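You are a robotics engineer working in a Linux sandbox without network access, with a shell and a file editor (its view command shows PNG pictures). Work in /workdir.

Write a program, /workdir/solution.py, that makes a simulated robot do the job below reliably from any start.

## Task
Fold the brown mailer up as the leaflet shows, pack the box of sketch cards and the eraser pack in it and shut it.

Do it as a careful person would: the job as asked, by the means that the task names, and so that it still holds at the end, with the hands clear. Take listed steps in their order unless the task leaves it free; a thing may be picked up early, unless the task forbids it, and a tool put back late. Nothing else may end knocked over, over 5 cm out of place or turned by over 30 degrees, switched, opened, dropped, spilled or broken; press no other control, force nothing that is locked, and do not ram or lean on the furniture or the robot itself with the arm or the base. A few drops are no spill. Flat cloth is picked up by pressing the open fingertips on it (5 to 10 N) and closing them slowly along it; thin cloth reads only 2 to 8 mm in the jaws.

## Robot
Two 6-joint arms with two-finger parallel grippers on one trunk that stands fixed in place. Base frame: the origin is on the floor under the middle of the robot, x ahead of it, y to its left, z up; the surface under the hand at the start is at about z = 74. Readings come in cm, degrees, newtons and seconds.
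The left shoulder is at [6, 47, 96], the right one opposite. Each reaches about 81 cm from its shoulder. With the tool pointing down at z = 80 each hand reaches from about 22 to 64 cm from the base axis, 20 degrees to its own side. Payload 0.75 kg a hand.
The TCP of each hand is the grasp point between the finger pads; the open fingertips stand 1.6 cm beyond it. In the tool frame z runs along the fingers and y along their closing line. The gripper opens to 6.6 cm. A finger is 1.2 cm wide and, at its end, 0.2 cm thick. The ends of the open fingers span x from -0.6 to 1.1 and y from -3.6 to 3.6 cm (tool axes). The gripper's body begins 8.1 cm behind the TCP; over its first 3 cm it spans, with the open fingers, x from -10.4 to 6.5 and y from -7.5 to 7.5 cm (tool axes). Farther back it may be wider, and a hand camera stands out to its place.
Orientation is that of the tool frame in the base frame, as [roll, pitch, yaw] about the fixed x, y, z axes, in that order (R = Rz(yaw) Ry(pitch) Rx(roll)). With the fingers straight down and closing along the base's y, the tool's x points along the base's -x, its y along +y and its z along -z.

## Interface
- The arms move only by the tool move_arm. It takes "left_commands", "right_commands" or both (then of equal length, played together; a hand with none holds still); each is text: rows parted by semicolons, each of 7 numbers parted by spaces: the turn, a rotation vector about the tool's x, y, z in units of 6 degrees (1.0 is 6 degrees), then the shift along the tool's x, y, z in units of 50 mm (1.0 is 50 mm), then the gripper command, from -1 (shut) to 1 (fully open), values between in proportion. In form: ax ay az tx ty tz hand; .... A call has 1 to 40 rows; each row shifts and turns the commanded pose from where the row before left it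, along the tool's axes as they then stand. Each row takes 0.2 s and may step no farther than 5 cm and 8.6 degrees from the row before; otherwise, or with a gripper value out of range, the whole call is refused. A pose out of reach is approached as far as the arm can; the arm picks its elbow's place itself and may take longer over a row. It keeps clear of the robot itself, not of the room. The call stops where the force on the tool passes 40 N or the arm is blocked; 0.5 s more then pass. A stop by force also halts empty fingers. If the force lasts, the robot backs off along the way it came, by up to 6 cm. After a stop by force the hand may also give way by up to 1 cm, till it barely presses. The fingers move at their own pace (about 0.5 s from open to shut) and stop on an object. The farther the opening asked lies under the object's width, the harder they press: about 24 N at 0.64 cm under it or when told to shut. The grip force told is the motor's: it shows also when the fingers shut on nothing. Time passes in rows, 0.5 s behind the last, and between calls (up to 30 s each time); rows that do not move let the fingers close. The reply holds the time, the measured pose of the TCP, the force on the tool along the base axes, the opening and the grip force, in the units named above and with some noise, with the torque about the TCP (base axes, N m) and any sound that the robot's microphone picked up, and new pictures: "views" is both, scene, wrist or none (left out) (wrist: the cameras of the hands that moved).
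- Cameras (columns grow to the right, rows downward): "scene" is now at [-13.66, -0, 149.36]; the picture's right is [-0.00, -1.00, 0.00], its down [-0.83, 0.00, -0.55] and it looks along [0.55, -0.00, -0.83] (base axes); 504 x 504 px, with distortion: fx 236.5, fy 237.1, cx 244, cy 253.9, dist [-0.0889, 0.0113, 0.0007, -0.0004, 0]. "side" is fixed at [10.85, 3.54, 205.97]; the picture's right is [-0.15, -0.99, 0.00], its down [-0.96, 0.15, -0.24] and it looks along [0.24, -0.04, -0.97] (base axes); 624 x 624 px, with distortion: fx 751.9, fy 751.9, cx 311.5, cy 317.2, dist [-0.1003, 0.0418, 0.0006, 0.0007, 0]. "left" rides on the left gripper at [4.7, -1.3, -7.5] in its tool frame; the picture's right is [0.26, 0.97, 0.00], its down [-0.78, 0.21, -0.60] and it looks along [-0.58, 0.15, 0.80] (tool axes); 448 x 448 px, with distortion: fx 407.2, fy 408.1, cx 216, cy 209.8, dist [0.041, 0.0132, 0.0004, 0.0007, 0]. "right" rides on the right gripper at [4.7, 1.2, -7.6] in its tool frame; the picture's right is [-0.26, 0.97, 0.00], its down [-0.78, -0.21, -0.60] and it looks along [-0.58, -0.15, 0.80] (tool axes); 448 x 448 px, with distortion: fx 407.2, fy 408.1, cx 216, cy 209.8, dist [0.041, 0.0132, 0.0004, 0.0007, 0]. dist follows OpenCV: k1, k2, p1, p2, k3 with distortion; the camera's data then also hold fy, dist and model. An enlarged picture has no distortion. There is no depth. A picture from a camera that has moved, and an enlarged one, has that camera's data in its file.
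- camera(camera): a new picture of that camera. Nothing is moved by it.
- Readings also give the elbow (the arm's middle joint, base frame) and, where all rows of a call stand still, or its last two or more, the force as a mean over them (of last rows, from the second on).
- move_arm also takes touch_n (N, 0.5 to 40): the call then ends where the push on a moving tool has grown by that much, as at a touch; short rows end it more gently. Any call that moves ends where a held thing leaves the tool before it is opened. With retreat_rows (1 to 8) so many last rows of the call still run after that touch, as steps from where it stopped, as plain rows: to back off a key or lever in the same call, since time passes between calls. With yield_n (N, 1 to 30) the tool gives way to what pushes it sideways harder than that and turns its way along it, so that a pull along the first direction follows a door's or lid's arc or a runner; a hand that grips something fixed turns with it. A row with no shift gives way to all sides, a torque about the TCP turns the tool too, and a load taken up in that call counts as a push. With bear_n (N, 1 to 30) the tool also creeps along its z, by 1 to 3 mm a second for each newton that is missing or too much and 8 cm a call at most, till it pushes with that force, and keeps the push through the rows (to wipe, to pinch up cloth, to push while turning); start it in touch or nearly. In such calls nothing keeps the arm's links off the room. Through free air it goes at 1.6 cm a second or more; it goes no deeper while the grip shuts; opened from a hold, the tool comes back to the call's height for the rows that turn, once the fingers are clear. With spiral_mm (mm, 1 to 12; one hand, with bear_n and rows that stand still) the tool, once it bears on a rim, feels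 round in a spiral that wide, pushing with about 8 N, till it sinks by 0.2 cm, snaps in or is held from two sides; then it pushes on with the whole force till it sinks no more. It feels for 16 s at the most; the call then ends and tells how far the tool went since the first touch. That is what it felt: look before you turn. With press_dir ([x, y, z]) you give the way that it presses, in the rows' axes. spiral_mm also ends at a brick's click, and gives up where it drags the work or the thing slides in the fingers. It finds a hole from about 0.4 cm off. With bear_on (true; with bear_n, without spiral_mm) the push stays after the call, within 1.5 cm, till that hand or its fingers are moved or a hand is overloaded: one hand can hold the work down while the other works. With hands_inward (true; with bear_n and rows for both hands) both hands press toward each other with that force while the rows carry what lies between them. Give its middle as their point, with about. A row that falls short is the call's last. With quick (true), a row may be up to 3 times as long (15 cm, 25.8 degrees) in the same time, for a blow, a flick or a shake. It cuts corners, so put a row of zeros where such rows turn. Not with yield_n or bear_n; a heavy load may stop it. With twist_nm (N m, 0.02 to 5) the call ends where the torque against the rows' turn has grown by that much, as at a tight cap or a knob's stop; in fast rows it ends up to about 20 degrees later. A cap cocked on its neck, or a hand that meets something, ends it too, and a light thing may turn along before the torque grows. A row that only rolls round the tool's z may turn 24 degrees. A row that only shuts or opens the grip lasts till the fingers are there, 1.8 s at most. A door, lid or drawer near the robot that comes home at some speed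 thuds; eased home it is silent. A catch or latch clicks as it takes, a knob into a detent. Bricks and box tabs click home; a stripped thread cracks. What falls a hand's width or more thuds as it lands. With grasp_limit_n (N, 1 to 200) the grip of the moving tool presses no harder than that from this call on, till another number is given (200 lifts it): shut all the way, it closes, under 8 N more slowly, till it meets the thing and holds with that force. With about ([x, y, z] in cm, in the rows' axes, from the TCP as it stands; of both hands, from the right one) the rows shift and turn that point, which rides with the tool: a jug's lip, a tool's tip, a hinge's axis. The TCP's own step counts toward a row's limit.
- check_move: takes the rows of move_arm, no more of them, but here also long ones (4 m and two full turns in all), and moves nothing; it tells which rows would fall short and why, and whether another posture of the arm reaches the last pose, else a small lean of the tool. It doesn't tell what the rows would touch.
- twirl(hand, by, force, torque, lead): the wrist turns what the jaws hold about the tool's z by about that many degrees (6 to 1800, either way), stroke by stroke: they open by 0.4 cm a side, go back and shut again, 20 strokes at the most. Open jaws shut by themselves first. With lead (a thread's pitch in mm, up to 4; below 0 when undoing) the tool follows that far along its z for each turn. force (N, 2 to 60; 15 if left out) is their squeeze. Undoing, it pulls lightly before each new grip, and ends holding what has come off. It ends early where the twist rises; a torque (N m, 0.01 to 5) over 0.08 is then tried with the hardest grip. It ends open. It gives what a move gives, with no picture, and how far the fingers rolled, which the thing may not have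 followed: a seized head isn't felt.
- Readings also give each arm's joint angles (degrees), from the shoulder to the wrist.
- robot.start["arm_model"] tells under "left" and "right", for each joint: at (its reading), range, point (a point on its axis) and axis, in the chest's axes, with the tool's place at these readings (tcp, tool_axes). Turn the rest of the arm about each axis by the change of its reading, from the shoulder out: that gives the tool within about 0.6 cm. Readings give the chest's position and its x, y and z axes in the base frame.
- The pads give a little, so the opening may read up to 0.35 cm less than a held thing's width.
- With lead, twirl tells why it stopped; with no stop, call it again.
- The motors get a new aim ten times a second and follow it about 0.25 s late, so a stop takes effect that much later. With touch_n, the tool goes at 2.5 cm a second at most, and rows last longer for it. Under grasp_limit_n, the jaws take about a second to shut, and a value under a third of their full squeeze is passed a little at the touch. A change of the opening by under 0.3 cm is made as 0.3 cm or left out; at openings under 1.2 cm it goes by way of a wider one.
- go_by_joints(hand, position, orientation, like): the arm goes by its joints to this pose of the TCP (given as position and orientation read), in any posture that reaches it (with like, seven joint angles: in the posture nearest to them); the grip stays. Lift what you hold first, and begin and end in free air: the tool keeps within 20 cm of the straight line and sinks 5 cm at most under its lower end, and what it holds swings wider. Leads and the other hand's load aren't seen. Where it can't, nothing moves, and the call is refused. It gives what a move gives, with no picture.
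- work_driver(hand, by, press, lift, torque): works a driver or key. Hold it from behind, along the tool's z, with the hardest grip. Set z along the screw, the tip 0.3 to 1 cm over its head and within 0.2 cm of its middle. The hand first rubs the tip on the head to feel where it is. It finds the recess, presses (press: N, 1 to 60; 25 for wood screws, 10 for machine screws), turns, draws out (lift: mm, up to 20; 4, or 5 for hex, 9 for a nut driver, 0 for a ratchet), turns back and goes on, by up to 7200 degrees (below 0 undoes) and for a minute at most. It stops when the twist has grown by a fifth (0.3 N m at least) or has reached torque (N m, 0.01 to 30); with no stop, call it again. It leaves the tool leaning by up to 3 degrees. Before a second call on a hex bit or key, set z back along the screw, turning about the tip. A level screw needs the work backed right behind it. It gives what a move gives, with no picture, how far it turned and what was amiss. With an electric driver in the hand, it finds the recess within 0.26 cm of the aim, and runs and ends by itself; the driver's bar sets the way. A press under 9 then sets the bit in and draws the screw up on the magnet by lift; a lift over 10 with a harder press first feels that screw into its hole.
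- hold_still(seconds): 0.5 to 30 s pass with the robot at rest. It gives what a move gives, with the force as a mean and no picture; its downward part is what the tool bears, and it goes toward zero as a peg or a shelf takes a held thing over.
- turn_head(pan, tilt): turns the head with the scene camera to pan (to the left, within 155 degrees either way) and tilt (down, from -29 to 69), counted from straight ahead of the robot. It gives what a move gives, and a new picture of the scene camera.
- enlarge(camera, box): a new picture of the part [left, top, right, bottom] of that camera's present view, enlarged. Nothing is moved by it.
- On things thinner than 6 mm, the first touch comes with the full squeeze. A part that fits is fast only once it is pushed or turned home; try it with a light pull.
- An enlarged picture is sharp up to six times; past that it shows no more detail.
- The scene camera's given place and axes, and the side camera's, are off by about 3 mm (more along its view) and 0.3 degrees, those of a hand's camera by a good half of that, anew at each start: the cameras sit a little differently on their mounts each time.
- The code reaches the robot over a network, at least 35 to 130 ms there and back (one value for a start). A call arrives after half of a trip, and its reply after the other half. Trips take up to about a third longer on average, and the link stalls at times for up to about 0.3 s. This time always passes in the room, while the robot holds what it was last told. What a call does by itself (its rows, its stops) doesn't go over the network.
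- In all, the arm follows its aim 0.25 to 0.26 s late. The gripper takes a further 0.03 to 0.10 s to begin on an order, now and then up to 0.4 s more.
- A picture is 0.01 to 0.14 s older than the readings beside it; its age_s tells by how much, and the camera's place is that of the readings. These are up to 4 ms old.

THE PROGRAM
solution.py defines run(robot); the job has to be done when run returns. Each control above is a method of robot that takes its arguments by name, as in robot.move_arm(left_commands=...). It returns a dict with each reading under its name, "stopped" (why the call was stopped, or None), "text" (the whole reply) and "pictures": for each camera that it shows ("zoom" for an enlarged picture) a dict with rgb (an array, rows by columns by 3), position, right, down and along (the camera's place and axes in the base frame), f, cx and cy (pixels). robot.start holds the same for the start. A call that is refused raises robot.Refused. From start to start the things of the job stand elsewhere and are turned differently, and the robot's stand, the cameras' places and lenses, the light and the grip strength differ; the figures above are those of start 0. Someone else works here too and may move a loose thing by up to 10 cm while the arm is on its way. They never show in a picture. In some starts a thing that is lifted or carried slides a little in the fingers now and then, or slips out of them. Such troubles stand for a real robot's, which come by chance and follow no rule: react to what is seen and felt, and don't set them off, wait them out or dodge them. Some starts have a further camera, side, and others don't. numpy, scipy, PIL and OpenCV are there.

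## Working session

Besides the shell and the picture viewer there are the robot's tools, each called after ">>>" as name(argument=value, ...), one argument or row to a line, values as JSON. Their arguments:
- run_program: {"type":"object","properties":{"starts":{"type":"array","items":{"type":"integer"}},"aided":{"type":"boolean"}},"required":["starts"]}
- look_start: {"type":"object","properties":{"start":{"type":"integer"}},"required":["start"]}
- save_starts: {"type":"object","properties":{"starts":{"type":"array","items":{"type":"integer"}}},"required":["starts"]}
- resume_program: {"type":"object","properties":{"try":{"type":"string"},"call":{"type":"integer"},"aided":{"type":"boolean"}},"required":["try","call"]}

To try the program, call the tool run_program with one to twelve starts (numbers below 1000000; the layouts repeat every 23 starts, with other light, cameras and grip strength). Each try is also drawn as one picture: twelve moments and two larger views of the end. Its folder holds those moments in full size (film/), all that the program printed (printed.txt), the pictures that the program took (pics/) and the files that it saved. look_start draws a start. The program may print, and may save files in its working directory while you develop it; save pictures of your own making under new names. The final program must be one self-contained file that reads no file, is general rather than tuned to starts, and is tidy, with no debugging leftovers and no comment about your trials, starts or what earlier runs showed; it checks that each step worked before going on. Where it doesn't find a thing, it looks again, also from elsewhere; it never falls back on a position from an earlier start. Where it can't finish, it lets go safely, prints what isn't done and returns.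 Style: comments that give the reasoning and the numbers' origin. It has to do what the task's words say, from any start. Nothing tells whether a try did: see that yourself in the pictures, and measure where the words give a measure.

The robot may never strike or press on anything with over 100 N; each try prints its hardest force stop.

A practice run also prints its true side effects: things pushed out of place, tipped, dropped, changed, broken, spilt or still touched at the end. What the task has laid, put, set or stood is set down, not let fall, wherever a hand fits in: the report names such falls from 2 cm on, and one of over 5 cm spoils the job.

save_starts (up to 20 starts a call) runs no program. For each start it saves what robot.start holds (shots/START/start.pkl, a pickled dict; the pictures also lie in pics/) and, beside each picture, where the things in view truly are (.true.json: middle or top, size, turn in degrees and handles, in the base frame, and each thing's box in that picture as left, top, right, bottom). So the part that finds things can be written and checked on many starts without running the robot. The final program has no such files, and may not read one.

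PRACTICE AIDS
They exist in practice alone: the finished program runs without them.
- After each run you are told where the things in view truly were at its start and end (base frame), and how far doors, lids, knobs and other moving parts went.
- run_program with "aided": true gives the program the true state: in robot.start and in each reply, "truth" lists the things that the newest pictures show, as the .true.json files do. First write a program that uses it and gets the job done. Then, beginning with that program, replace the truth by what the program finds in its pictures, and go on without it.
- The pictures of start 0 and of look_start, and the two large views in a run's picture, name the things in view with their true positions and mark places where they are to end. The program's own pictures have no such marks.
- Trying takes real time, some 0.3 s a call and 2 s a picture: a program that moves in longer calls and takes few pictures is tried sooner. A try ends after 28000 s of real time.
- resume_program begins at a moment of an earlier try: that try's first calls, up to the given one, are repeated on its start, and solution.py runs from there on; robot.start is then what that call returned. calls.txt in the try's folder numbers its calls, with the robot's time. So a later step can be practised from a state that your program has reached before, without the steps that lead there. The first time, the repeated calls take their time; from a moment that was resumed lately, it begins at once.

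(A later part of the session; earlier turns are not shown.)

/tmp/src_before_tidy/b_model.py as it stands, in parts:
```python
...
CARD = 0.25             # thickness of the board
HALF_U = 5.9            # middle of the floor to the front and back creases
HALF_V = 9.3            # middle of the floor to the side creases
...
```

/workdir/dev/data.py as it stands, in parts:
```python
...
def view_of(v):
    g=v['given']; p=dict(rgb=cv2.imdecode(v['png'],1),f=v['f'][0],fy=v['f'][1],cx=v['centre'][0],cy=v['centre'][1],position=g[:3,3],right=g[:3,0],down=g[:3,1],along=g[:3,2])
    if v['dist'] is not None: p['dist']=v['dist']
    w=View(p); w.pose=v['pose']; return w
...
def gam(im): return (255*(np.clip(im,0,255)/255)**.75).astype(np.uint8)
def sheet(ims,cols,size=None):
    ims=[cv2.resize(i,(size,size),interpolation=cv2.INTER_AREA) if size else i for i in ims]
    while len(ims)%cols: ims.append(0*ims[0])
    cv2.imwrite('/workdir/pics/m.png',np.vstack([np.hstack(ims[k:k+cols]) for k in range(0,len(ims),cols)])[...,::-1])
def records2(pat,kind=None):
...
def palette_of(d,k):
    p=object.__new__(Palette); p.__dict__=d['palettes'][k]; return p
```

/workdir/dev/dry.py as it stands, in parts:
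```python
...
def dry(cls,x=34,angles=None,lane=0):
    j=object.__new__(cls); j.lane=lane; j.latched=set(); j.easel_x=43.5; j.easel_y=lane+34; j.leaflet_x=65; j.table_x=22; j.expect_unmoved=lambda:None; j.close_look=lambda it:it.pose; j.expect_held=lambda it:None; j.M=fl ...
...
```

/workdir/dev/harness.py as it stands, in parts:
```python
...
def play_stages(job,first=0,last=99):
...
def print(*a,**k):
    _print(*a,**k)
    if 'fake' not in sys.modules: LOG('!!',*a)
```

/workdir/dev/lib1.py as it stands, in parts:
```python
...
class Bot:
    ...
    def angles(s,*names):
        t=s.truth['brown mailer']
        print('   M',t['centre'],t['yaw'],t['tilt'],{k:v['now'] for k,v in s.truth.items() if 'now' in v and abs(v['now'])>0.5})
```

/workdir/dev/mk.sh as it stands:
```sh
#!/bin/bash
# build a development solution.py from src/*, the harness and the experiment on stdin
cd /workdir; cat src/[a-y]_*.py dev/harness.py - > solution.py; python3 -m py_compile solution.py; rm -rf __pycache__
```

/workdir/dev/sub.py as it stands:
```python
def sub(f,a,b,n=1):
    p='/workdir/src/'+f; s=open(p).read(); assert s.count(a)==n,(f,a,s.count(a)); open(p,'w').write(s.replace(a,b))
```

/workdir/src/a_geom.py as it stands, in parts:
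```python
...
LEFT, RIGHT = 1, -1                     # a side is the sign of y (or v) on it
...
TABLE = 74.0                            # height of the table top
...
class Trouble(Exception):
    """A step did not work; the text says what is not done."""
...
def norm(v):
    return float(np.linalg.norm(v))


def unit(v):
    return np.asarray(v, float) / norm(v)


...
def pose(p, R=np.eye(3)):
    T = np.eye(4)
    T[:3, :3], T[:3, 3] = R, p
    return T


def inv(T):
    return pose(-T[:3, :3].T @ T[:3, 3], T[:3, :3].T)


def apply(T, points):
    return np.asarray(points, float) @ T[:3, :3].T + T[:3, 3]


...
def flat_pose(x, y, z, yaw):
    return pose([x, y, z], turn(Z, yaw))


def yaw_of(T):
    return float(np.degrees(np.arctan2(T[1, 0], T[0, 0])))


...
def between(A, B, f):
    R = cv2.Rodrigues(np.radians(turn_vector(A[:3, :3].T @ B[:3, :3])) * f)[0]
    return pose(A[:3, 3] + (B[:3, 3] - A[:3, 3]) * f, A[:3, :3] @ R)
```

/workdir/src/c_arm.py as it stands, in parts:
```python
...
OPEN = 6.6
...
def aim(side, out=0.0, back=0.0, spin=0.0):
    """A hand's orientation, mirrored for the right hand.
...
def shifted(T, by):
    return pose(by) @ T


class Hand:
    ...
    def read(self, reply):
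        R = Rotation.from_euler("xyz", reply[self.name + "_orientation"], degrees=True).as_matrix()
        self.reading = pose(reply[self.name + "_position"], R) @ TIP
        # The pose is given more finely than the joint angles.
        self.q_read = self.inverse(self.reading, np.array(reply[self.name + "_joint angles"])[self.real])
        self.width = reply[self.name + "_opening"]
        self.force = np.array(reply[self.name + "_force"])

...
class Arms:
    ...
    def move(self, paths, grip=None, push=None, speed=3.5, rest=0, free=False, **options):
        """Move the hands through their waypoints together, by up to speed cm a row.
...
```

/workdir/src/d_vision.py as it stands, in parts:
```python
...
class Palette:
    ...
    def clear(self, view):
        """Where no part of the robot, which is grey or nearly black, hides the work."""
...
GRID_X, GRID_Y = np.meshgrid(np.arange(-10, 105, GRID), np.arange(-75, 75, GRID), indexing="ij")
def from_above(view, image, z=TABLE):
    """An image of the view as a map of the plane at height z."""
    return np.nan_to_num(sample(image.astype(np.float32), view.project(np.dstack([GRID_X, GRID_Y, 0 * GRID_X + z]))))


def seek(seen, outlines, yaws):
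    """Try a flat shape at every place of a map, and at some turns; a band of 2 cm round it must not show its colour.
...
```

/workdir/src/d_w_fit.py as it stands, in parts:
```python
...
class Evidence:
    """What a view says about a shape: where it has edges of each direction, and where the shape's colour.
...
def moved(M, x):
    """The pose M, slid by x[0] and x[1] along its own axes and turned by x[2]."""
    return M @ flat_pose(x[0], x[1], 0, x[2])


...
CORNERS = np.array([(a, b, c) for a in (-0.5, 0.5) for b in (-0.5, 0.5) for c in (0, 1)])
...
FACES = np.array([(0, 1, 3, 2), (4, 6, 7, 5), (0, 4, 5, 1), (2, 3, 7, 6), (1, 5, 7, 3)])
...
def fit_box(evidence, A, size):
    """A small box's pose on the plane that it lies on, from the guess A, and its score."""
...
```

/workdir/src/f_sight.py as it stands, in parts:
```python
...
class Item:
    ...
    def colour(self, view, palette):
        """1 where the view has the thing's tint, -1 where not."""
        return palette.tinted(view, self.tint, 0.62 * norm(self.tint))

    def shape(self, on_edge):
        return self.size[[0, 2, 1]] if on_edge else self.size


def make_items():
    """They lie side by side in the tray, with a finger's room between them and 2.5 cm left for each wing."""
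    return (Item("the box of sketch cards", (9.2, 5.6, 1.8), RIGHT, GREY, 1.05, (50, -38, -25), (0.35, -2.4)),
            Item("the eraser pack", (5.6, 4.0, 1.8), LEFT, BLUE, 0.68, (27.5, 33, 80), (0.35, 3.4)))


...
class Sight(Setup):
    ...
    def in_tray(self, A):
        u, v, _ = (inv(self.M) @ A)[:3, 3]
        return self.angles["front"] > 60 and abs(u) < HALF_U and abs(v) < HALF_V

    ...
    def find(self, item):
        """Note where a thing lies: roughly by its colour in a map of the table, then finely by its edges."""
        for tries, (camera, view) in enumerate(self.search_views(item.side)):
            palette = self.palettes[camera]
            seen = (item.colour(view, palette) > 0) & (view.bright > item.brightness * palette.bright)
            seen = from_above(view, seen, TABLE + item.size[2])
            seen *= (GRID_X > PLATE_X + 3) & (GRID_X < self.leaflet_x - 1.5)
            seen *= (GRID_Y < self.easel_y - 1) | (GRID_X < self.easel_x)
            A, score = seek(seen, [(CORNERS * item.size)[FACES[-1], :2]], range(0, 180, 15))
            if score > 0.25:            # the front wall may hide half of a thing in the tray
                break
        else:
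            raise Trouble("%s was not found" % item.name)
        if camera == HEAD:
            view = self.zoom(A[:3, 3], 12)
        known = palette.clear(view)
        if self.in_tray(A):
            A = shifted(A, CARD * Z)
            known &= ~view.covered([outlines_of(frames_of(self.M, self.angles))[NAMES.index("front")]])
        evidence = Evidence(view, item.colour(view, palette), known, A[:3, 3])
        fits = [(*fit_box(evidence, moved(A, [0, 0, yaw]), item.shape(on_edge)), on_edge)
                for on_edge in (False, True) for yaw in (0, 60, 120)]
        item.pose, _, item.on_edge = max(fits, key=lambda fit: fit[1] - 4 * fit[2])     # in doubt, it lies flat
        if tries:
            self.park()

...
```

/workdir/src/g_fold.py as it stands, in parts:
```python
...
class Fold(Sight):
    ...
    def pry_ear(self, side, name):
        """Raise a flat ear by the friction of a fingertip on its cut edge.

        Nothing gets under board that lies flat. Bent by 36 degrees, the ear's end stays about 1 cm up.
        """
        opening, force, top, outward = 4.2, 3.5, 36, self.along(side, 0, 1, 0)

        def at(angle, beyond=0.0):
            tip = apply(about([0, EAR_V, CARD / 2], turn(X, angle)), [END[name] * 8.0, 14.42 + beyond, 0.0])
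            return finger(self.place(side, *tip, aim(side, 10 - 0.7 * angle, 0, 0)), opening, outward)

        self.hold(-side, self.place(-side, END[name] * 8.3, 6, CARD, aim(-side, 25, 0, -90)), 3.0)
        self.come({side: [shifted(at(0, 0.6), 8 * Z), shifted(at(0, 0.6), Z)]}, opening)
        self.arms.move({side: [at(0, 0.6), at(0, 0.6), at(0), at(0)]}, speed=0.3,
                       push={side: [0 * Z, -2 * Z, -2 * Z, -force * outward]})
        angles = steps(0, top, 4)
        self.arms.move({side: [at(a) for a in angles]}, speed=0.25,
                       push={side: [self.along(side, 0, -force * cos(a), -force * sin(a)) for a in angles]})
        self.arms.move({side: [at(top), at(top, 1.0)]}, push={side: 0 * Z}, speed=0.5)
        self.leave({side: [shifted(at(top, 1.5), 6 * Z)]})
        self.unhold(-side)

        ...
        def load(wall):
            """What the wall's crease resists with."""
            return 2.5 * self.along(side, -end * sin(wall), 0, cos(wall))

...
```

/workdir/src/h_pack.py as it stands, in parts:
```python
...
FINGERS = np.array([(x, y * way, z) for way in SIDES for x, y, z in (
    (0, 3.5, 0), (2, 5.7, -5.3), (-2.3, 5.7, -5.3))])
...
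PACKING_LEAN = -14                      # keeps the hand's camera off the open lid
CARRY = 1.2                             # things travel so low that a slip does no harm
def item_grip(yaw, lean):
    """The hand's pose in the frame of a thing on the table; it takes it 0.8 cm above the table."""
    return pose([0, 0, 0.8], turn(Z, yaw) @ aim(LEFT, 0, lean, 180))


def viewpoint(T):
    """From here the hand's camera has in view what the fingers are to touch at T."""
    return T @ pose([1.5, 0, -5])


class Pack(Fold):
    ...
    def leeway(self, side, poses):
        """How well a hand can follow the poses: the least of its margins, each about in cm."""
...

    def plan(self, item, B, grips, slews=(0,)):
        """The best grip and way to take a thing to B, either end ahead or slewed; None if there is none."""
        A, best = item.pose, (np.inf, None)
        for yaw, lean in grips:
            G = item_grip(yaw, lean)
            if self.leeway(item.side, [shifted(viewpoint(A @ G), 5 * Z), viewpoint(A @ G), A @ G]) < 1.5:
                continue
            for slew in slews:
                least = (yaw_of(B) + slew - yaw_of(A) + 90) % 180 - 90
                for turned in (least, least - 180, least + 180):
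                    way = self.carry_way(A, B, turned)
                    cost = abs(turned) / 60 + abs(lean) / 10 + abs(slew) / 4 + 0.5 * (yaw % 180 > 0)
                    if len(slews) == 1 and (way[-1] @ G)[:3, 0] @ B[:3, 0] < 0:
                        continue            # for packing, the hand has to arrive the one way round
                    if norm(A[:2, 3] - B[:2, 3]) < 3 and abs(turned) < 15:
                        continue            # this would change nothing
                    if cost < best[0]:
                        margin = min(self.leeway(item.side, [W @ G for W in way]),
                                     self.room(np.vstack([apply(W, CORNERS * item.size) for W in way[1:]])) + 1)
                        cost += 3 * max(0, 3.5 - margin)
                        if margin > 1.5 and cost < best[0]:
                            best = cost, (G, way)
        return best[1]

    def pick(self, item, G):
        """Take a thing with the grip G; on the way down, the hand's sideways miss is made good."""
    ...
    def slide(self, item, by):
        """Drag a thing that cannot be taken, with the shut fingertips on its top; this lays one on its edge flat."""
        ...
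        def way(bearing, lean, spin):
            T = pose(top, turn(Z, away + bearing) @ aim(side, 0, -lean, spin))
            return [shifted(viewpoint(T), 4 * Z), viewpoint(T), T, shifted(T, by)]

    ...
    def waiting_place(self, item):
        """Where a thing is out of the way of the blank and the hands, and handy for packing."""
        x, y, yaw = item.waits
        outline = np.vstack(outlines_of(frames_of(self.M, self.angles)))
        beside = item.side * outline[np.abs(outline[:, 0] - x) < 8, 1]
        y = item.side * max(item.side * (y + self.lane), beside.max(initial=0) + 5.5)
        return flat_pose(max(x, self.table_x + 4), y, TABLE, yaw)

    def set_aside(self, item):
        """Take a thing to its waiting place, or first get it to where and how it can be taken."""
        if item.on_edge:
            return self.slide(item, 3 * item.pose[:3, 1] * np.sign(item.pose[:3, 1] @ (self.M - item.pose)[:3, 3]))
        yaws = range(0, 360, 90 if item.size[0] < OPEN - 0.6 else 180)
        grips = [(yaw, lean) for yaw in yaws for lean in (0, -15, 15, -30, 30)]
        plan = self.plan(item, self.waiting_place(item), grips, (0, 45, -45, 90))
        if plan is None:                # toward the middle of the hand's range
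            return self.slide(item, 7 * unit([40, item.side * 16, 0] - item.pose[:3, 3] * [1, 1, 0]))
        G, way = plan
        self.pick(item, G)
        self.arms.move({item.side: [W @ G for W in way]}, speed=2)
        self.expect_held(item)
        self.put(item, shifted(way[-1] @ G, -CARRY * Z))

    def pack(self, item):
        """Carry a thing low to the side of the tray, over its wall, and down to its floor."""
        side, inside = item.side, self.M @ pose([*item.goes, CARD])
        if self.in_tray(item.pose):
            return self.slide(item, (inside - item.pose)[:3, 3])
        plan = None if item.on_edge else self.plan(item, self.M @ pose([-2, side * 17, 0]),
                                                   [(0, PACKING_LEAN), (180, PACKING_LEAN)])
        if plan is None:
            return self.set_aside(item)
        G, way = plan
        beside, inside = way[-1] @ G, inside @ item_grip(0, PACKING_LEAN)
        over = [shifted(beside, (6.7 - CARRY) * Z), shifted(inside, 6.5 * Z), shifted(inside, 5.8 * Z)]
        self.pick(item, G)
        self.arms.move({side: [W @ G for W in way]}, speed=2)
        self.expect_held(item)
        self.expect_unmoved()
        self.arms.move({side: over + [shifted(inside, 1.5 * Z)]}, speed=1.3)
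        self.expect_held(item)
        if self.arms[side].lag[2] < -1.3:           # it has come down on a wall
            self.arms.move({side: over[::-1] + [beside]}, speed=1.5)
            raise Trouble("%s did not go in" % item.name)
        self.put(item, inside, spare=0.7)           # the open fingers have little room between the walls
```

```bash
cd /workdir; cat dev/vt.py; grep -h "^FIND" runs/061*/log.txt | awk '{print}' | python3 -c "
import sys,re
for l in sys.stdin:
    m=re.findall(r'\((\S+) (\S+) (\S+)\)',l); a,t=[list(map(float,x)) for x in (m[0],m[-1])]
    d=((a[0]-t[0])**2+(a[1]-t[1])**2)**.5; y=(a[2]-t[2]+90)%180-90
    if d>.45 or abs(y)>4: print(l.strip(),'%.2f %.1f'%(d,y))
"
```

```text
exec(open('/workdir/dev/data.py').read())
def sh(n): return n if isinstance(n,str) else ''.join(w[0] for w in n[0].split()).upper()+{'outer':'u','rim':'m','inner':'n','wing':'g'}.get(n[0],'')+'LR'[n[1]<0].lower()
def levels(d):
    v=view_of(d['first']['views'][0]); M=d['first']['M']
    c=sample(v.brown,v.project(apply(M,[[u,w,0] for u in range(-4,20,2) for w in range(-6,7,2)]))[None])
    lo=sample(v.brown,v.project(np.array([[x,y,74.] for x in range(26,58,2) for y in range(-45,30,3)]))[None])
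    return float(np.nanpercentile(lo,30)),float(np.nanmedian(c))
def colour(v,lv):
    lo,hi=lv; return np.clip((v.brown-lo-.6*(hi-lo))/(hi-lo)*5,-1,1)*(v.bright>22)
def overlay(v,M,angles,col=(255,255,0),im=None):
    im=gam(v.rgb).copy() if im is None else im; fr=frames_of(M,angles); R,t=fr[LINE_PANEL,:3,:3],fr[LINE_PANEL,:3,3]; m=np.einsum('nij,nj->ni',R,LINE_MIDDLE)+t
    h=hidden(fr,v.pose[:3,3],m)
    for p in v.project(m[~h]): cv2.circle(im,tuple(np.round(p*4).astype(int)),3,col,-1,cv2.LINE_AA,2)
    return im
def report(k,d,M,a,extra='',lim=3.5):
    dm=inv(d['M'])@M
    print(k,d['run'][4:],d['n'],'%5.2f %5.2f %4.1f'%(*dm[:2,3],yaw_of(dm)),extra,' '.join('%s %.0f/%.0f'%(sh(n),a[n],d['angles'][n]) for n in a if abs(a[n]-d['angles'][n])>lim),flush=True)

_CL={}
def known_of(d,v):
    if d['run'] not in _CL:
        b=view_of(d['first']['views'][0]); m=(colour(b,levels(d))>0).astype(np.uint8); own=np.zeros_like(m)
        for p in PANELS.values(): cv2.fillPoly(own,[np.round(b.project(apply(d['first']['M'],lift(p.outline,0)))).astype(np.int32)],1)
        m=cv2.dilate(m&~cv2.dilate(own,np.ones((7,7))),np.ones((5,5))); _CL[d['run']]=b,m
    b,m=_CL[d['run']]; K=lambda v:np.array([[v.f[0],0,v.centre[0]],[0,v.f[1],v.centre[1]],[0,0,1]])
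    H=K(v)@v.given[:3,:3].T@b.given[:3,:3]@np.linalg.inv(K(b))
    return cv2.warpPerspective(m,H,(v.size,v.size))==0
FIND the box of sketch cards (48.87 -39.16 66.0) in M (10.01 -39.38 67.0)  true (49.87 -37.87 154.6) tilt 0 1.63 -88.6
```

```bash
cd /workdir; cat dev/data.py
```

```text
import sys,glob,pickle,time; sys.path.insert(0,'/workdir/dev'); import fake,numpy as np,cv2
G=fake.source(); globals().update({k:v for k,v in G.items() if k[0]!='_' and k!='print'})
def view_of(v):
    g=v['given']; p=dict(rgb=cv2.imdecode(v['png'],1),f=v['f'][0],fy=v['f'][1],cx=v['centre'][0],cy=v['centre'][1],position=g[:3,3],right=g[:3,0],down=g[:3,1],along=g[:3,2])
    if v['dist'] is not None: p['dist']=v['dist']
    w=View(p); w.pose=v['pose']; return w
def records(pat,kind=None):
    for f in sorted(glob.glob('/workdir/runs/%s*/data.pkl'%pat)):
        D=pickle.load(open(f,'rb'))
        for d in D:
            d['run']=f.split('/')[-2]; d['first']=D[0]
            if kind in(None,d['kind']): yield d
def gam(im): return (255*(np.clip(im,0,255)/255)**.75).astype(np.uint8)
def sheet(ims,cols,size=None):
    ims=[cv2.resize(i,(size,size),interpolation=cv2.INTER_AREA) if size else i for i in ims]
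    while len(ims)%cols: ims.append(0*ims[0])
    cv2.imwrite('/workdir/pics/m.png',np.vstack([np.hstack(ims[k:k+cols]) for k in range(0,len(ims),cols)])[...,::-1])
def records2(pat,kind=None):
    for f in sorted(glob.glob('/workdir/runs/%s*/data2.pkl'%pat)):
        with open(f,'rb') as h:
            first=None
            while True:
                try: d=pickle.load(h)
                except EOFError: break
                first=first or d; d['run']=f.split('/')[-2]; d['first']=first
                if kind in(None,d['kind']): yield d
def palette_of(d,k):
    p=object.__new__(Palette); p.__dict__=d['palettes'][k]; return p
```

```bash
cd /workdir; cat > /tmp/f1.py <<'EOF'
exec(open('/workdir/dev/data.py').read())
it=make_items()[0]; ims=[]
for d in records2('061_start25','find'):
    if d['side']==-1 and 278<d['n']<295:
        pal=palette_of(d,0); ov,v=view_of(d['views'][-2]),view_of(d['views'][-1])
        seen=(it.colour(ov,pal)>0)&(ov.bright>it.brightness*pal.bright); s=from_above(ov,seen,TABLE+1.8)*(GRID_X>21)*(GRID_X<62)*(GRID_Y<30)
        A,sc=seek(s,[(CORNERS*it.size)[FACES[-1],:2]],range(0,180,15)); print(d['n'],A[:2,3],yaw_of(A),sc,d['palettes'][0])
        ev=Evidence(v,it.colour(v,pal),pal.clear(v),A[:3,3])
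        for e in(False,True):
            for y in(0,60,120):
                B,sc=fit_box(ev,moved(A,[0,0,y]),it.shape(e)); print('  ',e,y,B[:2,3].round(1),round(yaw_of(B)),round(sc,1))
        ims+=[gam(v.rgb),np.dstack([((it.colour(v,pal)+1)*127).astype(np.uint8),(pal.clear(v)*100).astype(np.uint8),0*v.rgb[...,0]]),np.dstack([(seen*255).astype(np.uint8),gam(ov.rgb)[...,1],gam(ov.rgb)[...,2]])]
sheet(ims,3,440)
EOF
python3 /tmp/f1.py
```

```text
280 [ 50.4 -35.8] 0.0 0.28735560178756714 {'warm': -0.11946406215429306, 'cool': -0.07076313346624374, 'bright': 82.03398895263672, 'brown': -0.062819704413414, 'card_brown': 0.15689289569854736}
   False 0 [ 50.  -39.5] -1 4.1
   False 60 [ 48.9 -39.2] 66 12.4
   False 120 [ 53.3 -41.7] 116 3.4
   True 0 [ 46.5 -36. ] 2 -1.7
   True 60 [ 48.8 -39. ] 67 10.6
   True 120 [ 52.3 -39.4] 118 6.9
292 [ 49.6 -37.4] 150.0 0.7731223702430725 {'warm': -0.11946406215429306, 'cool': -0.07076313346624374, 'bright': 82.03398895263672, 'brown': -0.062819704413414, 'card_brown': 0.15689289569854736}
   False 0 [ 49.7 -37.6] 154 66.1
   False 60 [ 49.7 -37.6] 155 66.2
   False 120 [ 49.7 -37.5] -25 66.0
   True 0 [ 47.7 -36.4] 179 26.2
   True 60 [ 48.1 -36.7] 179 25.4
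   True 120 [ 48.8 -37.4] -56 20.0
```

View /workdir/pics/m.png

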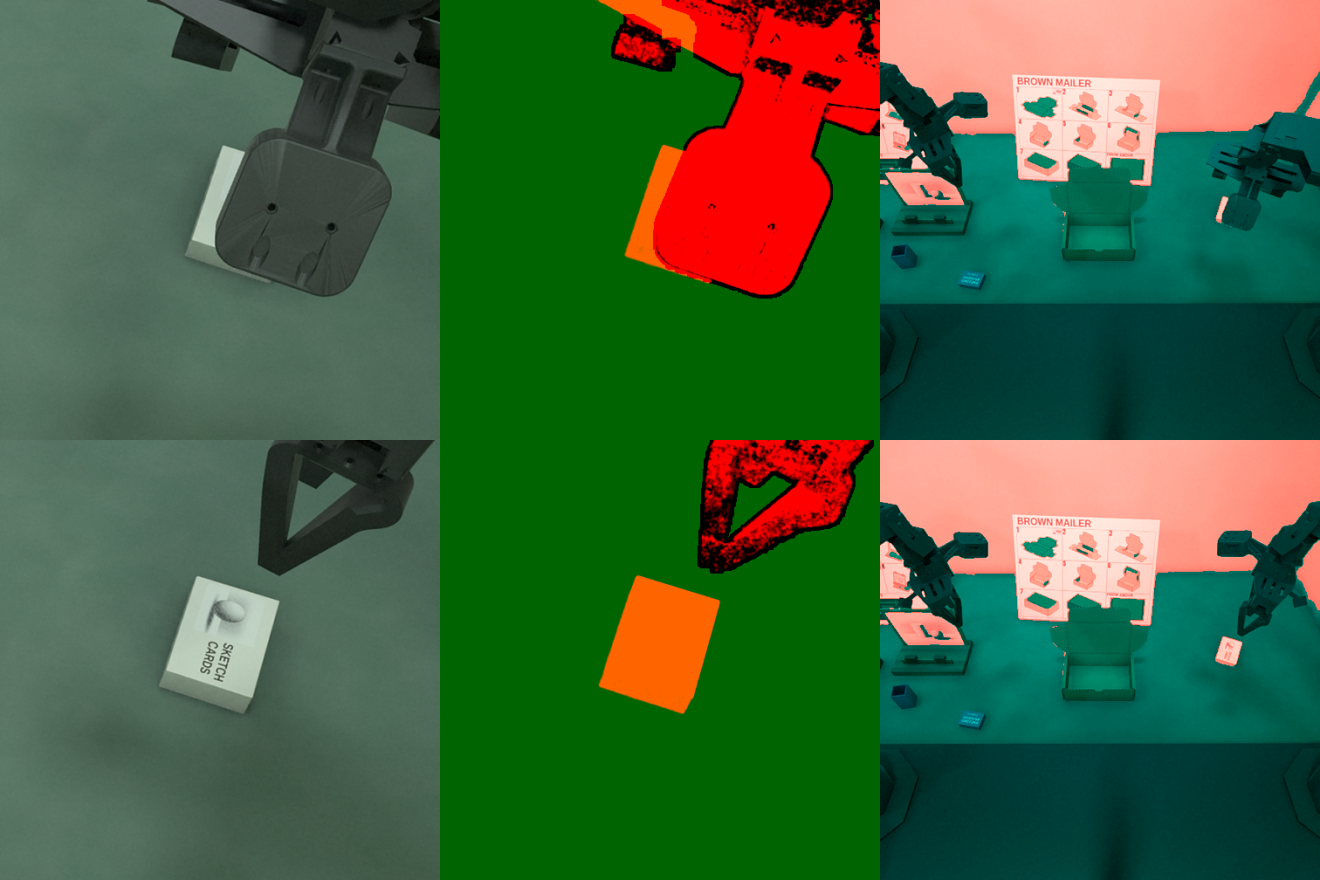

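```bash
cd /workdir; cat > /tmp/f2.py <<'EOF'
exec(open('/workdir/dev/data.py').read())
its={i.side:i for i in make_items()}; out={}
for pat in('058','061'):
  for d in records2(pat,'find'):
    it=its[d['side']]; pal=palette_of(d,0); ov=view_of(d['views'][-2])
    seen=(it.colour(ov,pal)>0)&(ov.bright>it.brightness*pal.bright); s=from_above(ov,seen,TABLE+1.8)*(np.hypot(GRID_X-d['A'][0,3],GRID_Y-d['A'][1,3])<10)
    A,sc=seek(s,[(CORNERS*it.size)[FACES[-1],:2]],range(0,180,15))
    u,v,_=(inv(d['M'])@A)[:3,3]; tray=d['angles']['front']>60 and abs(u)<6 and abs(v)<9
    out.setdefault((it.name,bool(tray)),[]).append(round(sc,2))
for k,v in out.items(): print(k,sorted(v)[:12],max(v),len(v))
EOF
python3 /tmp/f2.py
```

```text
('the box of sketch cards', False) [0.29, 0.72, 0.73, 0.74, 0.74, 0.74, 0.75, 0.75, 0.75, 0.75, 0.75, 0.75] 0.9 49
('the eraser pack', False) [0.59, 0.59, 0.59, 0.6, 0.6, 0.61, 0.61, 0.62, 0.62, 0.63, 0.63, 0.63] 0.86 57
('the box of sketch cards', True) [0.84, 0.86, 0.86, 0.86, 0.87, 0.88, 0.89, 0.89, 0.89, 0.9, 0.9, 0.9] 0.94 15
('the eraser pack', True) [0.43, 0.46, 0.48, 0.48, 0.49, 0.49, 0.49, 0.51, 0.51, 0.53, 0.55, 0.57] 0.61 14
```

```bash
cd /workdir; python3 - <<'EOF'
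exec(open('/workdir/dev/sub.py').read())
sub('f_sight.py','''            if score > 0.25:            # the front wall may hide half of a thing in the tray
''','''            # In full view a thing scores 0.6 to 0.9. The tray's walls may hide half of it; a hand can make way.
            if score > (0.25 if tries or self.in_tray(A) else 0.55):
''')
sub('h_pack.py','''    def plan(self, item, B, grips, slews=(0,)):
        """The best grip and way to take a thing to B, either end ahead or slewed; None if there is none."""
        A, best = item.pose, (np.inf, None)
''','''    def on_wall(self, T):
        """Whether the open fingers, on their way down to T, would meet the tray's walls."""
        u, v, _ = np.abs(apply(inv(self.M) @ T, FINGERS)).T
        return bool(self.latched) and np.maximum(u - HALF_U, v - HALF_V).min() < 0.5

    def plan(self, item, B, grips, packing=False):
        """The best grip and way to take a thing to B; None if there is none.

        Either end may be ahead; unless it is for packing, the thing may also arrive slewed.
        """
        A, best = item.pose, (np.inf, None)
''')
sub('h_pack.py','''            if self.leeway(item.side, [shifted(viewpoint(A @ G), 5 * Z), viewpoint(A @ G), A @ G]) < 1.5:
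                continue
            for slew in slews:
''','''            T = A @ G
            if self.on_wall(T) or self.leeway(item.side, [shifted(viewpoint(T), 5 * Z), viewpoint(T), T]) < 1.5:
                continue
            for slew in (0,) if packing else (0, 45, -45, 90):
''')
sub('h_pack.py','''                    if len(slews) == 1 and (way[-1] @ G)[:3, 0] @ B[:3, 0] < 0:
                        continue            # for packing, the hand has to arrive the one way round
                    if norm(A[:2, 3] - B[:2, 3]) < 3 and abs(turned) < 15:
''','''                    if packing and (way[-1] @ G)[:3, 0] @ B[:3, 0] < 0:
                        continue            # the hand fits into the tray only the one way round
                    if not packing and norm(A[:2, 3] - B[:2, 3]) < 3 and abs(turned) < 15:
''')
sub('h_pack.py','''        if item.on_edge:
            return self.slide(item, 3 * item.pose[:3, 1] * np.sign(item.pose[:3, 1] @ (self.M - item.pose)[:3, 3]))
''','''        at = item.pose[:3, 3]
        by_tray = self.latched and norm(at - self.M[:3, 3]) < 18
        # It has more room away from the tray, or else toward the middle of the hand's range.
        freer = unit(at - self.M[:3, 3] if by_tray else [40, item.side * 16, TABLE] - at)
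        if item.on_edge:
            return self.slide(item, 3 * item.pose[:3, 1] * np.sign(item.pose[:3, 1] @ freer))
''')
sub('h_pack.py','''        plan = self.plan(item, self.waiting_place(item), grips, (0, 45, -45, 90))
        if plan is None:                # toward the middle of the hand's range
            return self.slide(item, 7 * unit([40, item.side * 16, 0] - item.pose[:3, 3] * [1, 1, 0]))
''','''        plan = self.plan(item, self.waiting_place(item), grips)
        if plan is None:
            return self.slide(item, 7 * freer)
''')
sub('h_pack.py','''        plan = None if item.on_edge else self.plan(item, self.M @ pose([-2, side * 17, 0]),
                                                   [(0, PACKING_LEAN), (180, PACKING_LEAN)])
''','''        grips = [(0, PACKING_LEAN), (180, PACKING_LEAN)]
        plan = None if item.on_edge else self.plan(item, self.M @ pose([-2, side * 17, 0]), grips, packing=True)
''')
sub('g_fold.py','''opening, force, top, outward = 4.2, 3.5, 36,''','''opening, force, top, outward = 4.2, 3.5, 44,''')
sub('g_fold.py','''Bent by 36 degrees, the ear's end stays about 1 cm up.''','''Bent by 44 degrees, the ear's end stays about 1.4 cm up.''')
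EOF
python3 dev/dry.py <<'EOF' 2>&1 | cut -c1-200
for lane in (0,-5.5):
  for name,x in(('back',32.5),('back',34),('front',39.5)):
    j=dry(Job,lane=lane); j.M=flat_pose(x,lane,74,0)
    if name=='front': j.angles['back']=91
    print('==',name,x,lane); j.pry_ear(RIGHT,name)
EOF
grep "saved s[28] " runs/061_start2[38]/log.txt runs/061_start4/log.txt
```

```text
== back 32.5 0
pry_ear:1311< [23] HH/d405/wrist=2.4@22
pry_ear:1313< [3] HH/d405/wrist=2.4@0
leave:896<pry_ear [10] HH/d405/rail=1.6@0
== back 34 0
pry_ear:1311< [23] HH/d405/wrist=2.4@22
pry_ear:1313< [3] HH/d405/wrist=2.4@0
leave:896<pry_ear [10] HH/d405/rail=1.6@0
== front 39.5 0
pry_ear:1311< [23] HH/d405/wrist=2.4@22
pry_ear:1313< [3] HH/d405/wrist=2.4@0
leave:896<pry_ear [10] HH/d405/rail=1.6@0
== back 32.5 -5.5
pry_ear:1311< [23] HH/d405/wrist=2.4@22
pry_ear:1313< [3] HH/d405/wrist=2.4@0
leave:896<pry_ear [9] HH/d405/rail=1.6@0
== back 34 -5.5
pry_ear:1311< [23] HH/d405/wrist=2.4@22
pry_ear:1313< [3] HH/d405/wrist=2.4@0
leave:896<pry_ear [9] HH/d405/rail=1.6@0
== front 39.5 -5.5
pry_ear:1311< [23] HH/d405/wrist=2.4@22
pry_ear:1313< [3] HH/d405/wrist=2.4@0
leave:896<pry_ear [9] HH/d405/rail=1.6@0
runs/061_start23/log.txt:saved s2 call 51 t 89.4
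runs/061_start23/log.txt:saved s8 call 239 t 656.3
runs/061_start28/log.txt:saved s2 call 51 t 95.2
runs/061_start28/log.txt:saved s8 call 279 t 783.0
runs/061_start4/log.txt:saved s2 call 60 t 115.8
runs/061_start4/log.txt:saved s8 call 271 t 729.5
```

```bash
cd /workdir; python3 - <<'EOF'
exec(open('/workdir/dev/sub.py').read())
sub('g_fold.py','aim(side, 10 - 0.7 * angle, 0, 0)','aim(side, 10 - 0.57 * angle, 0, 0)')
EOF
python3 dev/dry.py <<'EOF' 2>&1 | cut -c1-200
for lane in (0,):
  for name,x in(('back',32.5),('front',39.5)):
    j=dry(Job,lane=lane); j.M=flat_pose(x,lane,74,0)
    if name=='front': j.angles['back']=91
    print('==',name,x,lane); j.pry_ear(RIGHT,name)
EOF
cat > /tmp/drop.py <<'EOF'
class J(Logged,Job):
    drops={}
    def pack(self,item):
        if not self.drops.get(item.side): return super().pack(item)
        side,inside=item.side,self.M@pose([*item.goes,CARD])
        grips=[(0,PACKING_LEAN),(180,PACKING_LEAN)]
        plan=self.plan(item,self.M@pose([-2,side*17,0]),grips,packing=True)
        if plan is None or self.in_tray(item.pose) or item.on_edge: return super().pack(item)
        vd=self.drops[side].pop(0); G,way=plan
        beside,inside=way[-1]@G,inside@item_grip(0,PACKING_LEAN)
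        a,b=shifted(beside,(6.7-CARRY)*Z),shifted(inside,6.5*Z)
        self.pick(item,G); self.arms.move({side:[W@G for W in way]},speed=2)
        self.arms.move({side:[a,between(a,b,(17-vd)/(17-abs(item.goes[1])))]},speed=1.3)
        self.arms.carrying=None
        self.arms.move({},grip={side:OPEN},rest=3)
        raise Trouble('dropped at %s'%vd)
EOF
(cat /tmp/drop.py; cat <<'EOF'
def run(robot):
    job=load(robot,J,'061_start23','s8'); job.drops={RIGHT:[10.3],LEFT:[8.0]}; play_stages(job,9,10)
EOF
) | dev/mk.sh
```

```text
== back 32.5 0
pry_ear:1313< [3] HH/d405/rail=2.3@2
leave:896<pry_ear [10] HH/d405/rail=2.4@0
== front 39.5 0
pry_ear:1313< [3] HH/d405/rail=2.3@2
leave:896<pry_ear [10] HH/d405/rail=2.4@0
```

>>> resume_program(
  try="061_start23",
  call=239,
  aided=true,
)

```text
start 23: the program ran to its end; ended at 769 s after 63 calls; force stops 0; side effects: eraser pack was dropped, not set down; eraser pack was let fall 6 cm into its place; picture: runs/062_start23/film.png
truly, at the start (base frame, cm): brown mailer middle [31.8, -3.1, 74.1], turned -107.0 degrees; box of sketch cards middle [51.7, -25.3, 74.9], turned 31.0 degrees; brown mailer inside top [32.2, -3.2, 74.3], turned -107.0 degrees; eraser pack middle [53.6, 14.7, 74.9], turned -160.0 degrees; brown mailer left outer wall middle [35.3, 8.4, 74.1], turned to -0.0 degrees (shut 90.0, open 0.0); brown mailer left wall top middle [36.1, 11.2, 74.1], turned to 0.0 degrees (shut 90.0, open 0.0); brown mailer left inner wall middle [37.0, 14.0, 74.1], turned to 0.0 degrees (shut 90.0, open 0.0); brown mailer left front ear middle [27.1, 10.4, 74.1], turned to -0.0 degrees (shut 90.0, open 0.0); brown mailer left back ear middle [43.2, 5.5, 74.1], turned to 0.0 degrees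 (shut 90.0, open 0.0); brown mailer right back ear middle [36.5, -16.7, 74.1], turned to 0.0 degrees (shut 90.0, open 0.0); brown mailer right inner wall middle [26.6, -20.3, 74.1], turned to 0.0 degrees (shut 90.0, open 0.0); brown mailer front wall middle [23.6, -0.7, 74.1], turned to 0.0 degrees (shut 90.0, open 0.0); brown mailer right lid wing middle [45.3, -17.8, 74.1], turned to 0.0 degrees (shut 90.0, open 0.0); brown mailer right wall top middle [27.5, -17.5, 74.1], turned to 0.0 degrees (shut 90.0, open 0.0); brown mailer back wall middle [40.0, -5.6, 74.1], turned to -0.0 degrees (shut 90.0, open 0.0); brown mailer right outer wall middle [28.3, -14.6, 74.1], turned to -0.0 degrees (shut 90.0, open 0.0)
truly, at the end (base frame, cm): brown mailer middle [40.1, -5.5, 74.1], turned -90.0 degrees; box of sketch cards middle [40.3, -8.2, 75.2], turned 0.0 degrees; brown mailer inside top [40.5, -5.5, 74.3], turned -90.0 degrees; eraser pack middle [38.9, -0.8, 75.2], turned 0.0 degrees; brown mailer right lid wing middle [46.0, -15.6, 85.3], turned to 0.0 degrees (shut 90.0, open 0.0); brown mailer tuck flap middle [46.1, -5.5, 93.2], turned to 0.0 degrees (shut 90.0, open 0.0); brown mailer right wall top middle [40.0, -14.5, 79.5], turned to 81.6 degrees (shut 90.0, open 0.0); board clip middle [45.8, 34.5, 77.9], turned -90.0 degrees; brown mailer right front ear middle [36.7, -14.5, 76.7], turned to 89.5 degrees (shut 90.0, open 0.0); stump cup middle [34.0, 41.0, 77.0], turned -80.0 degrees; brown mailer right outer wall middle [40.0, -14.8, 76.8], turned to 89.5 degrees (shut 90.0, open 0.0); brown mailer right inner wall middle [40.0, -14.1, 76.9], turned to 97.5 degrees (shut 90.0, open 0.0); brown mailer lid middle [46.1, -5.5, 85.2], turned to 0.5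 degrees (shut 90.0, open 0.0); drawing board middle [53.0, 38.5, 82.2], turned -90.0 degrees; brown mailer right back ear middle [43.4, -14.5, 76.7], turned to 89.5 degrees (shut 90.0, open 0.0); brown mailer left lid wing middle [46.1, 4.6, 85.3], turned to 0.0 degrees (shut 90.0, open 0.0)
truly, parts that move: brown mailer left outer wall turns from 90 (shut) to 0 (open) degrees: -0 at the start, -0.1 to 90.6 on the way, 89.5 at the end; brown mailer left wall top turns from 90 (shut) to 0 (open) degrees: 0 at the start, 0 to 98.6 on the way, 79.9 at the end; brown mailer left inner wall turns from 90 (shut) to 0 (open) degrees: 0 at the start, 0 to 112.2 on the way, 99.2 at the end; brown mailer left front ear turns from 90 (shut) to 0 (open) degrees: -0 at the start, -46.3 to 172 on the way, 89.5 at the end; brown mailer left back ear turns from 90 (shut) to 0 (open) degrees: 0 at the start, -48 to 172 on the way, 89.5 at the end; brown mailer right back ear turns from 90 (shut) to 0 (open) degrees: 0 at the start, -48.3 to 172 on the way, 89.5 at the end; brown mailer right inner wall turns from 90 (shut) to 0 (open) degrees: 0 at the start, 0 to 109.2 on the way, 97.5 at the end; brown mailer front wall turns from 90 (shut) to 0 (open) degrees: 0 at the start, 0 to 153.8 on the way, 89.3 at the end
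Looking again, as dropped at 10.3.
Looking again, as dropped at 8.0.
all done, t=768
```

```bash
cd /workdir; grep -v "withdraw\|leave:\|>> taken\|keys" runs/062_start23/log.txt | cut -c1-190; ls runs/062_start23/pics | grep png | tr '\n' ' '
```

```text
==== stage 9
FIND the box of sketch cards (49.68 -43.04 -24.3) in M (9.89 -37.38 -24.3)  true (49.83 -43.28 -24.3) tilt 0
  #242 come:902<pick | r 9.6 -37.8 5.7 lag 0.6 0.3 0.3 F 0 1 1 o6.60
CLOSE (0.25 -0.25 -0.6)
  #245 pick:1622<pack | r 9.7 -37.7 2.6 lag 0.3 0.0 -0.0 F 1 -1 2 o6.60
  #246 pick:1624<pack | r 10.0 -37.8 0.8 lag 0.3 0.1 0.0 F -4 -1 2 o6.60
  #247 pick:1627<pack | r 10.2 -37.8 0.8 lag 0.1 0.1 0.0 F -2 -0 1 o5.55
  #248 pack:2167<pack_item | r -2.1 -17.1 2.1 lag 0.1 0.1 -0.1 F 0 2 -2 o5.55
  #249 pack:2168<pack_item | r -0.9 -10.3 7.4 lag 0.0 0.0 0.1 F -2 -4 1 o5.55
  #250 pack:2170<pack_item | r -0.8 -10.1 7.4 lag -0.1 -0.2 0.1 F -0 -0 -0 o6.55
!! Looking again, as dropped at 10.3.
LOOK #256 t688 (39.86 -5.66 -0.4) err (-0.18 -0.04 -0.1) tilt 0 misfit [0.0] 
FIND the box of sketch cards (39.00 -19.82 0.3) in M (-0.76 -14.17 0.7)  true (38.68 -16.01 0.7) tilt 1
  #259 come:902<slide | r -5.0 -15.3 4.7 lag 0.0 0.0 -0.1 F 0 -0 2 o0.00
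CLOSE (-0.02 -0.15 0.6)
  #262 slide:1664<set_aside | r -0.6 -14.3 2.1 lag -0.2 0.1 -0.3 F -6 -4 14 o0.00
  #263 slide:1665<set_aside | r -1.2 -20.9 2.2 lag 0.0 -0.2 -0.4 F 2 4 2 o0.00
LOOK #265 t704 (39.86 -5.66 -0.4) err (-0.18 -0.04 -0.1) tilt 0 misfit [0.0] 
FIND the box of sketch cards (38.54 -26.45 1.2) in M (-1.17 -20.80 1.6)  true (38.62 -26.51 1.7) tilt 180
  #269 come:902<pick | r -0.9 -21.0 5.8 lag -0.1 0.2 0.2 F -0 0 2 o6.60
CLOSE (0.20 -0.17 -0.3)
  #272 pick:1622<pack | r -1.0 -21.2 2.6 lag 0.1 0.3 -0.0 F -1 -0 2 o6.60
  #273 pick:1624<pack | r -0.9 -20.9 0.9 lag 0.0 0.2 -0.1 F -3 -3 2 o6.60
  #274 pick:1627<pack | r -0.9 -20.8 0.9 lag 0.0 0.1 -0.1 F -3 -2 1 o5.55
  #275 pack:1708<pack | r -1.9 -17.1 2.0 lag -0.1 0.1 -0.0 F -1 -3 1 o5.55
  #277 pack:1711<pack | r 0.6 -2.7 2.5 lag -0.3 0.3 0.0 F 1 -0 1 o5.55
  #278 put:1641<pack | r 0.7 -2.7 1.2 lag -0.4 0.3 -0.1 F -2 -3 8 o5.55
  #279 put:1643<pack | r 0.6 -2.7 1.0 lag -0.3 0.3 0.1 F -1 0 1 o6.21
LOOK #281 t734 (39.89 -5.55 -0.3) err (-0.15 0.07 0.0) tilt 0 misfit [0.0] 
FIND the box of sketch cards (40.17 -8.31 -180.0) in M (0.29 -2.75 -179.7)  true (40.32 -8.32 -0.3) tilt 180
saved s9 call 283 t 734.3
==== stage 10
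FIND the eraser pack (27.80 27.25 -100.5) in M (-12.27 32.74 -100.2)  true (27.93 27.45 79.7) tilt 0
  #286 come:902<pick | l -12.2 33.1 6.3 lag -0.1 -0.1 -0.3 F 1 0 2 o6.59
CLOSE (-0.25 0.00 -0.0)
  #289 pick:1622<pack | l -12.2 33.0 2.6 lag 0.0 0.0 0.0 F 1 1 2 o6.59
  #290 pick:1624<pack | l -12.2 32.9 0.7 lag -0.0 0.1 0.1 F 1 0 1 o6.59
  #291 pick:1627<pack | l -12.3 33.1 0.6 lag 0.1 -0.1 0.2 F -0 1 5 o3.87
  #292 pack:2167<pack_item | l -2.2 17.1 1.6 lag 0.2 -0.1 0.4 F 3 -4 -3 o3.87
  #293 pack:2168<pack_item | l -0.8 8.0 7.1 lag 0.4 -0.0 0.5 F -3 6 0 o3.87
  #294 pack:2170<pack_item | l -0.8 7.8 7.1 lag 0.3 0.2 0.4 F 0 0 1 o6.58
!! Looking again, as dropped at 8.0.
LOOK #300 t768 (39.93 -5.56 -0.5) err (-0.19 0.07 0.1) tilt 0 misfit [0.0] 
FIND the eraser pack (38.85 -0.97 -0.9) in M (-1.12 4.58 -0.4)  true (38.97 -0.92 -0.3) tilt 180
saved s10 call 302 t 768.2
!! all done, t=768
284_zoom.png 285_zoom.png 286_zoom.png 289_zoom.png 290_right.png 302_zoom.png 303_zoom.png 304_zoom.png 306_zoom.png 307_right.png 312_zoom.png 313_zoom.png 314_zoom.png 317_zoom.png 318_right.png 323_zoom.png 328_zoom.png 329_zoom.png 331_zoom.png 332_zoom.png 333_zoom.png 335_zoom.png 336_left.png 348_zoom.png 349_zoom.png 350_zoom.png 
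```

```bash
cd /workdir; (cat /tmp/drop.py; cat <<'EOF'
def run(robot):
    job=load(robot,J,'061_start23','s8'); job.drops={RIGHT:[8.3],LEFT:[9.1]}; play_stages(job,9,10)
EOF
) | dev/mk.sh
```

```text
(no output)
```

>>> resume_program(
  try="061_start23",
  call=239,
  aided=true,
)

```text
start 23: the program ran to its end; ended at 788 s after 85 calls; force stops 0; side effects: sketch cards was dropped, not set down; box of sketch cards was let fall 6 cm into its place; picture: runs/063_start23/film.png
truly, at the start (base frame, cm): brown mailer middle [31.8, -3.1, 74.1], turned -107.0 degrees; box of sketch cards middle [51.7, -25.3, 74.9], turned 31.0 degrees; brown mailer inside top [32.2, -3.2, 74.3], turned -107.0 degrees; eraser pack middle [53.6, 14.7, 74.9], turned -160.0 degrees; brown mailer left outer wall middle [35.3, 8.4, 74.1], turned to -0.0 degrees (shut 90.0, open 0.0); brown mailer left wall top middle [36.1, 11.2, 74.1], turned to 0.0 degrees (shut 90.0, open 0.0); brown mailer left inner wall middle [37.0, 14.0, 74.1], turned to 0.0 degrees (shut 90.0, open 0.0); brown mailer left front ear middle [27.1, 10.4, 74.1], turned to -0.0 degrees (shut 90.0, open 0.0); brown mailer left back ear middle [43.2, 5.5, 74.1], turned to 0.0 degrees (shut 90.0, open 0.0); brown mailer right back ear middle [36.5, -16.7, 74.1], turned to 0.0 degrees (shut 90.0, open 0.0); brown mailer right inner wall middle [26.6, -20.3, 74.1], turned to 0.0 degrees (shut 90.0, open 0.0); brown mailer front wall middle [23.6, -0.7, 74.1], turned to 0.0 degrees (shut 90.0, open 0.0); brown mailer right lid wing middle [45.3, -17.8, 74.1], turned to 0.0 degrees (shut 90.0, open 0.0); brown mailer right wall top middle [27.5, -17.5, 74.1], turned to 0.0 degrees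 (shut 90.0, open 0.0); brown mailer back wall middle [40.0, -5.6, 74.1], turned to -0.0 degrees (shut 90.0, open 0.0); brown mailer right outer wall middle [28.3, -14.6, 74.1], turned to -0.0 degrees (shut 90.0, open 0.0)
truly, at the end (base frame, cm): brown mailer middle [40.0, -5.5, 74.1], turned -90.0 degrees; box of sketch cards middle [38.9, -9.2, 75.2], turned 0.0 degrees; brown mailer inside top [40.4, -5.5, 74.3], turned -90.0 degrees; eraser pack middle [27.7, 27.5, 74.9], turned 80.0 degrees; brown mailer right lid wing middle [46.0, -15.7, 85.3], turned to 0.0 degrees (shut 90.0, open 0.0); brown mailer tuck flap middle [46.1, -5.6, 93.2], turned to -0.0 degrees (shut 90.0, open 0.0); brown mailer right wall top middle [40.0, -14.6, 79.5], turned to 81.7 degrees (shut 90.0, open 0.0); board clip middle [45.8, 34.5, 77.9], turned -90.0 degrees; brown mailer right front ear middle [36.6, -14.5, 76.7], turned to 89.5 degrees (shut 90.0, open 0.0); brown mailer right outer wall middle [40.0, -14.9, 76.8], turned to 89.5 degrees (shut 90.0, open 0.0); stump cup middle [34.0, 41.0, 77.0], turned -80.0 degrees; brown mailer right inner wall middle [40.0, -14.2, 76.9], turned to 97.4 degrees (shut 90.0, open 0.0); brown mailer lid middle [46.0, -5.6, 85.2], turned to 0.4 degrees (shut 90.0, open 0.0); drawing board middle [53.0, 38.5, 82.2], turned -90.0 degrees; brown mailer left lid wing middle [46.1, 4.6, 85.3], turned to 0.0 degrees (shut 90.0, open 0.0); board clip middle [45.8, 42.5, 77.9], turned -90.0 degrees
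truly, parts that move: brown mailer left outer wall turns from 90 (shut) to 0 (open) degrees: -0 at the start, -0 to 89.5 on the way, 89.5 at the end; brown mailer left wall top turns from 90 (shut) to 0 (open) degrees: 0 at the start, 0 to 79.9 on the way, 79.9 at the end; brown mailer left inner wall turns from 90 (shut) to 0 (open) degrees: 0 at the start, 0 to 99.2 on the way, 99.2 at the end; brown mailer left front ear turns from 90 (shut) to 0 (open) degrees: -0 at the start, -0 to 89.5 on the way, 89.5 at the end; brown mailer left back ear turns from 90 (shut) to 0 (open) degrees: 0 at the start, 0 to 0 on the way, 0 at the end; brown mailer right back ear turns from 90 (shut) to 0 (open) degrees: 0 at the start, 0 to 0 on the way, 0 at the end; brown mailer right inner wall turns from 90 (shut) to 0 (open) degrees: 0 at the start, 0 to 97.5 on the way, 97.4 at the end; brown mailer front wall turns from 90 (shut) to 0 (open) degrees: 0 at the start, 0 to 89.2 on the way, 89.2 at the end
Looking again, as dropped at 8.3.
Looking again, as the box of sketch cards has been moved.
Looking again, as the box of sketch cards has been moved.
Looking again, as the box of sketch cards has been moved.
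Looking again, as the box of sketch cards has been moved.
Looking again, as the box of sketch cards has been moved.
Looking again, as the box of sketch cards has been moved.
NOT DONE: a step did not work in 7 tries
```

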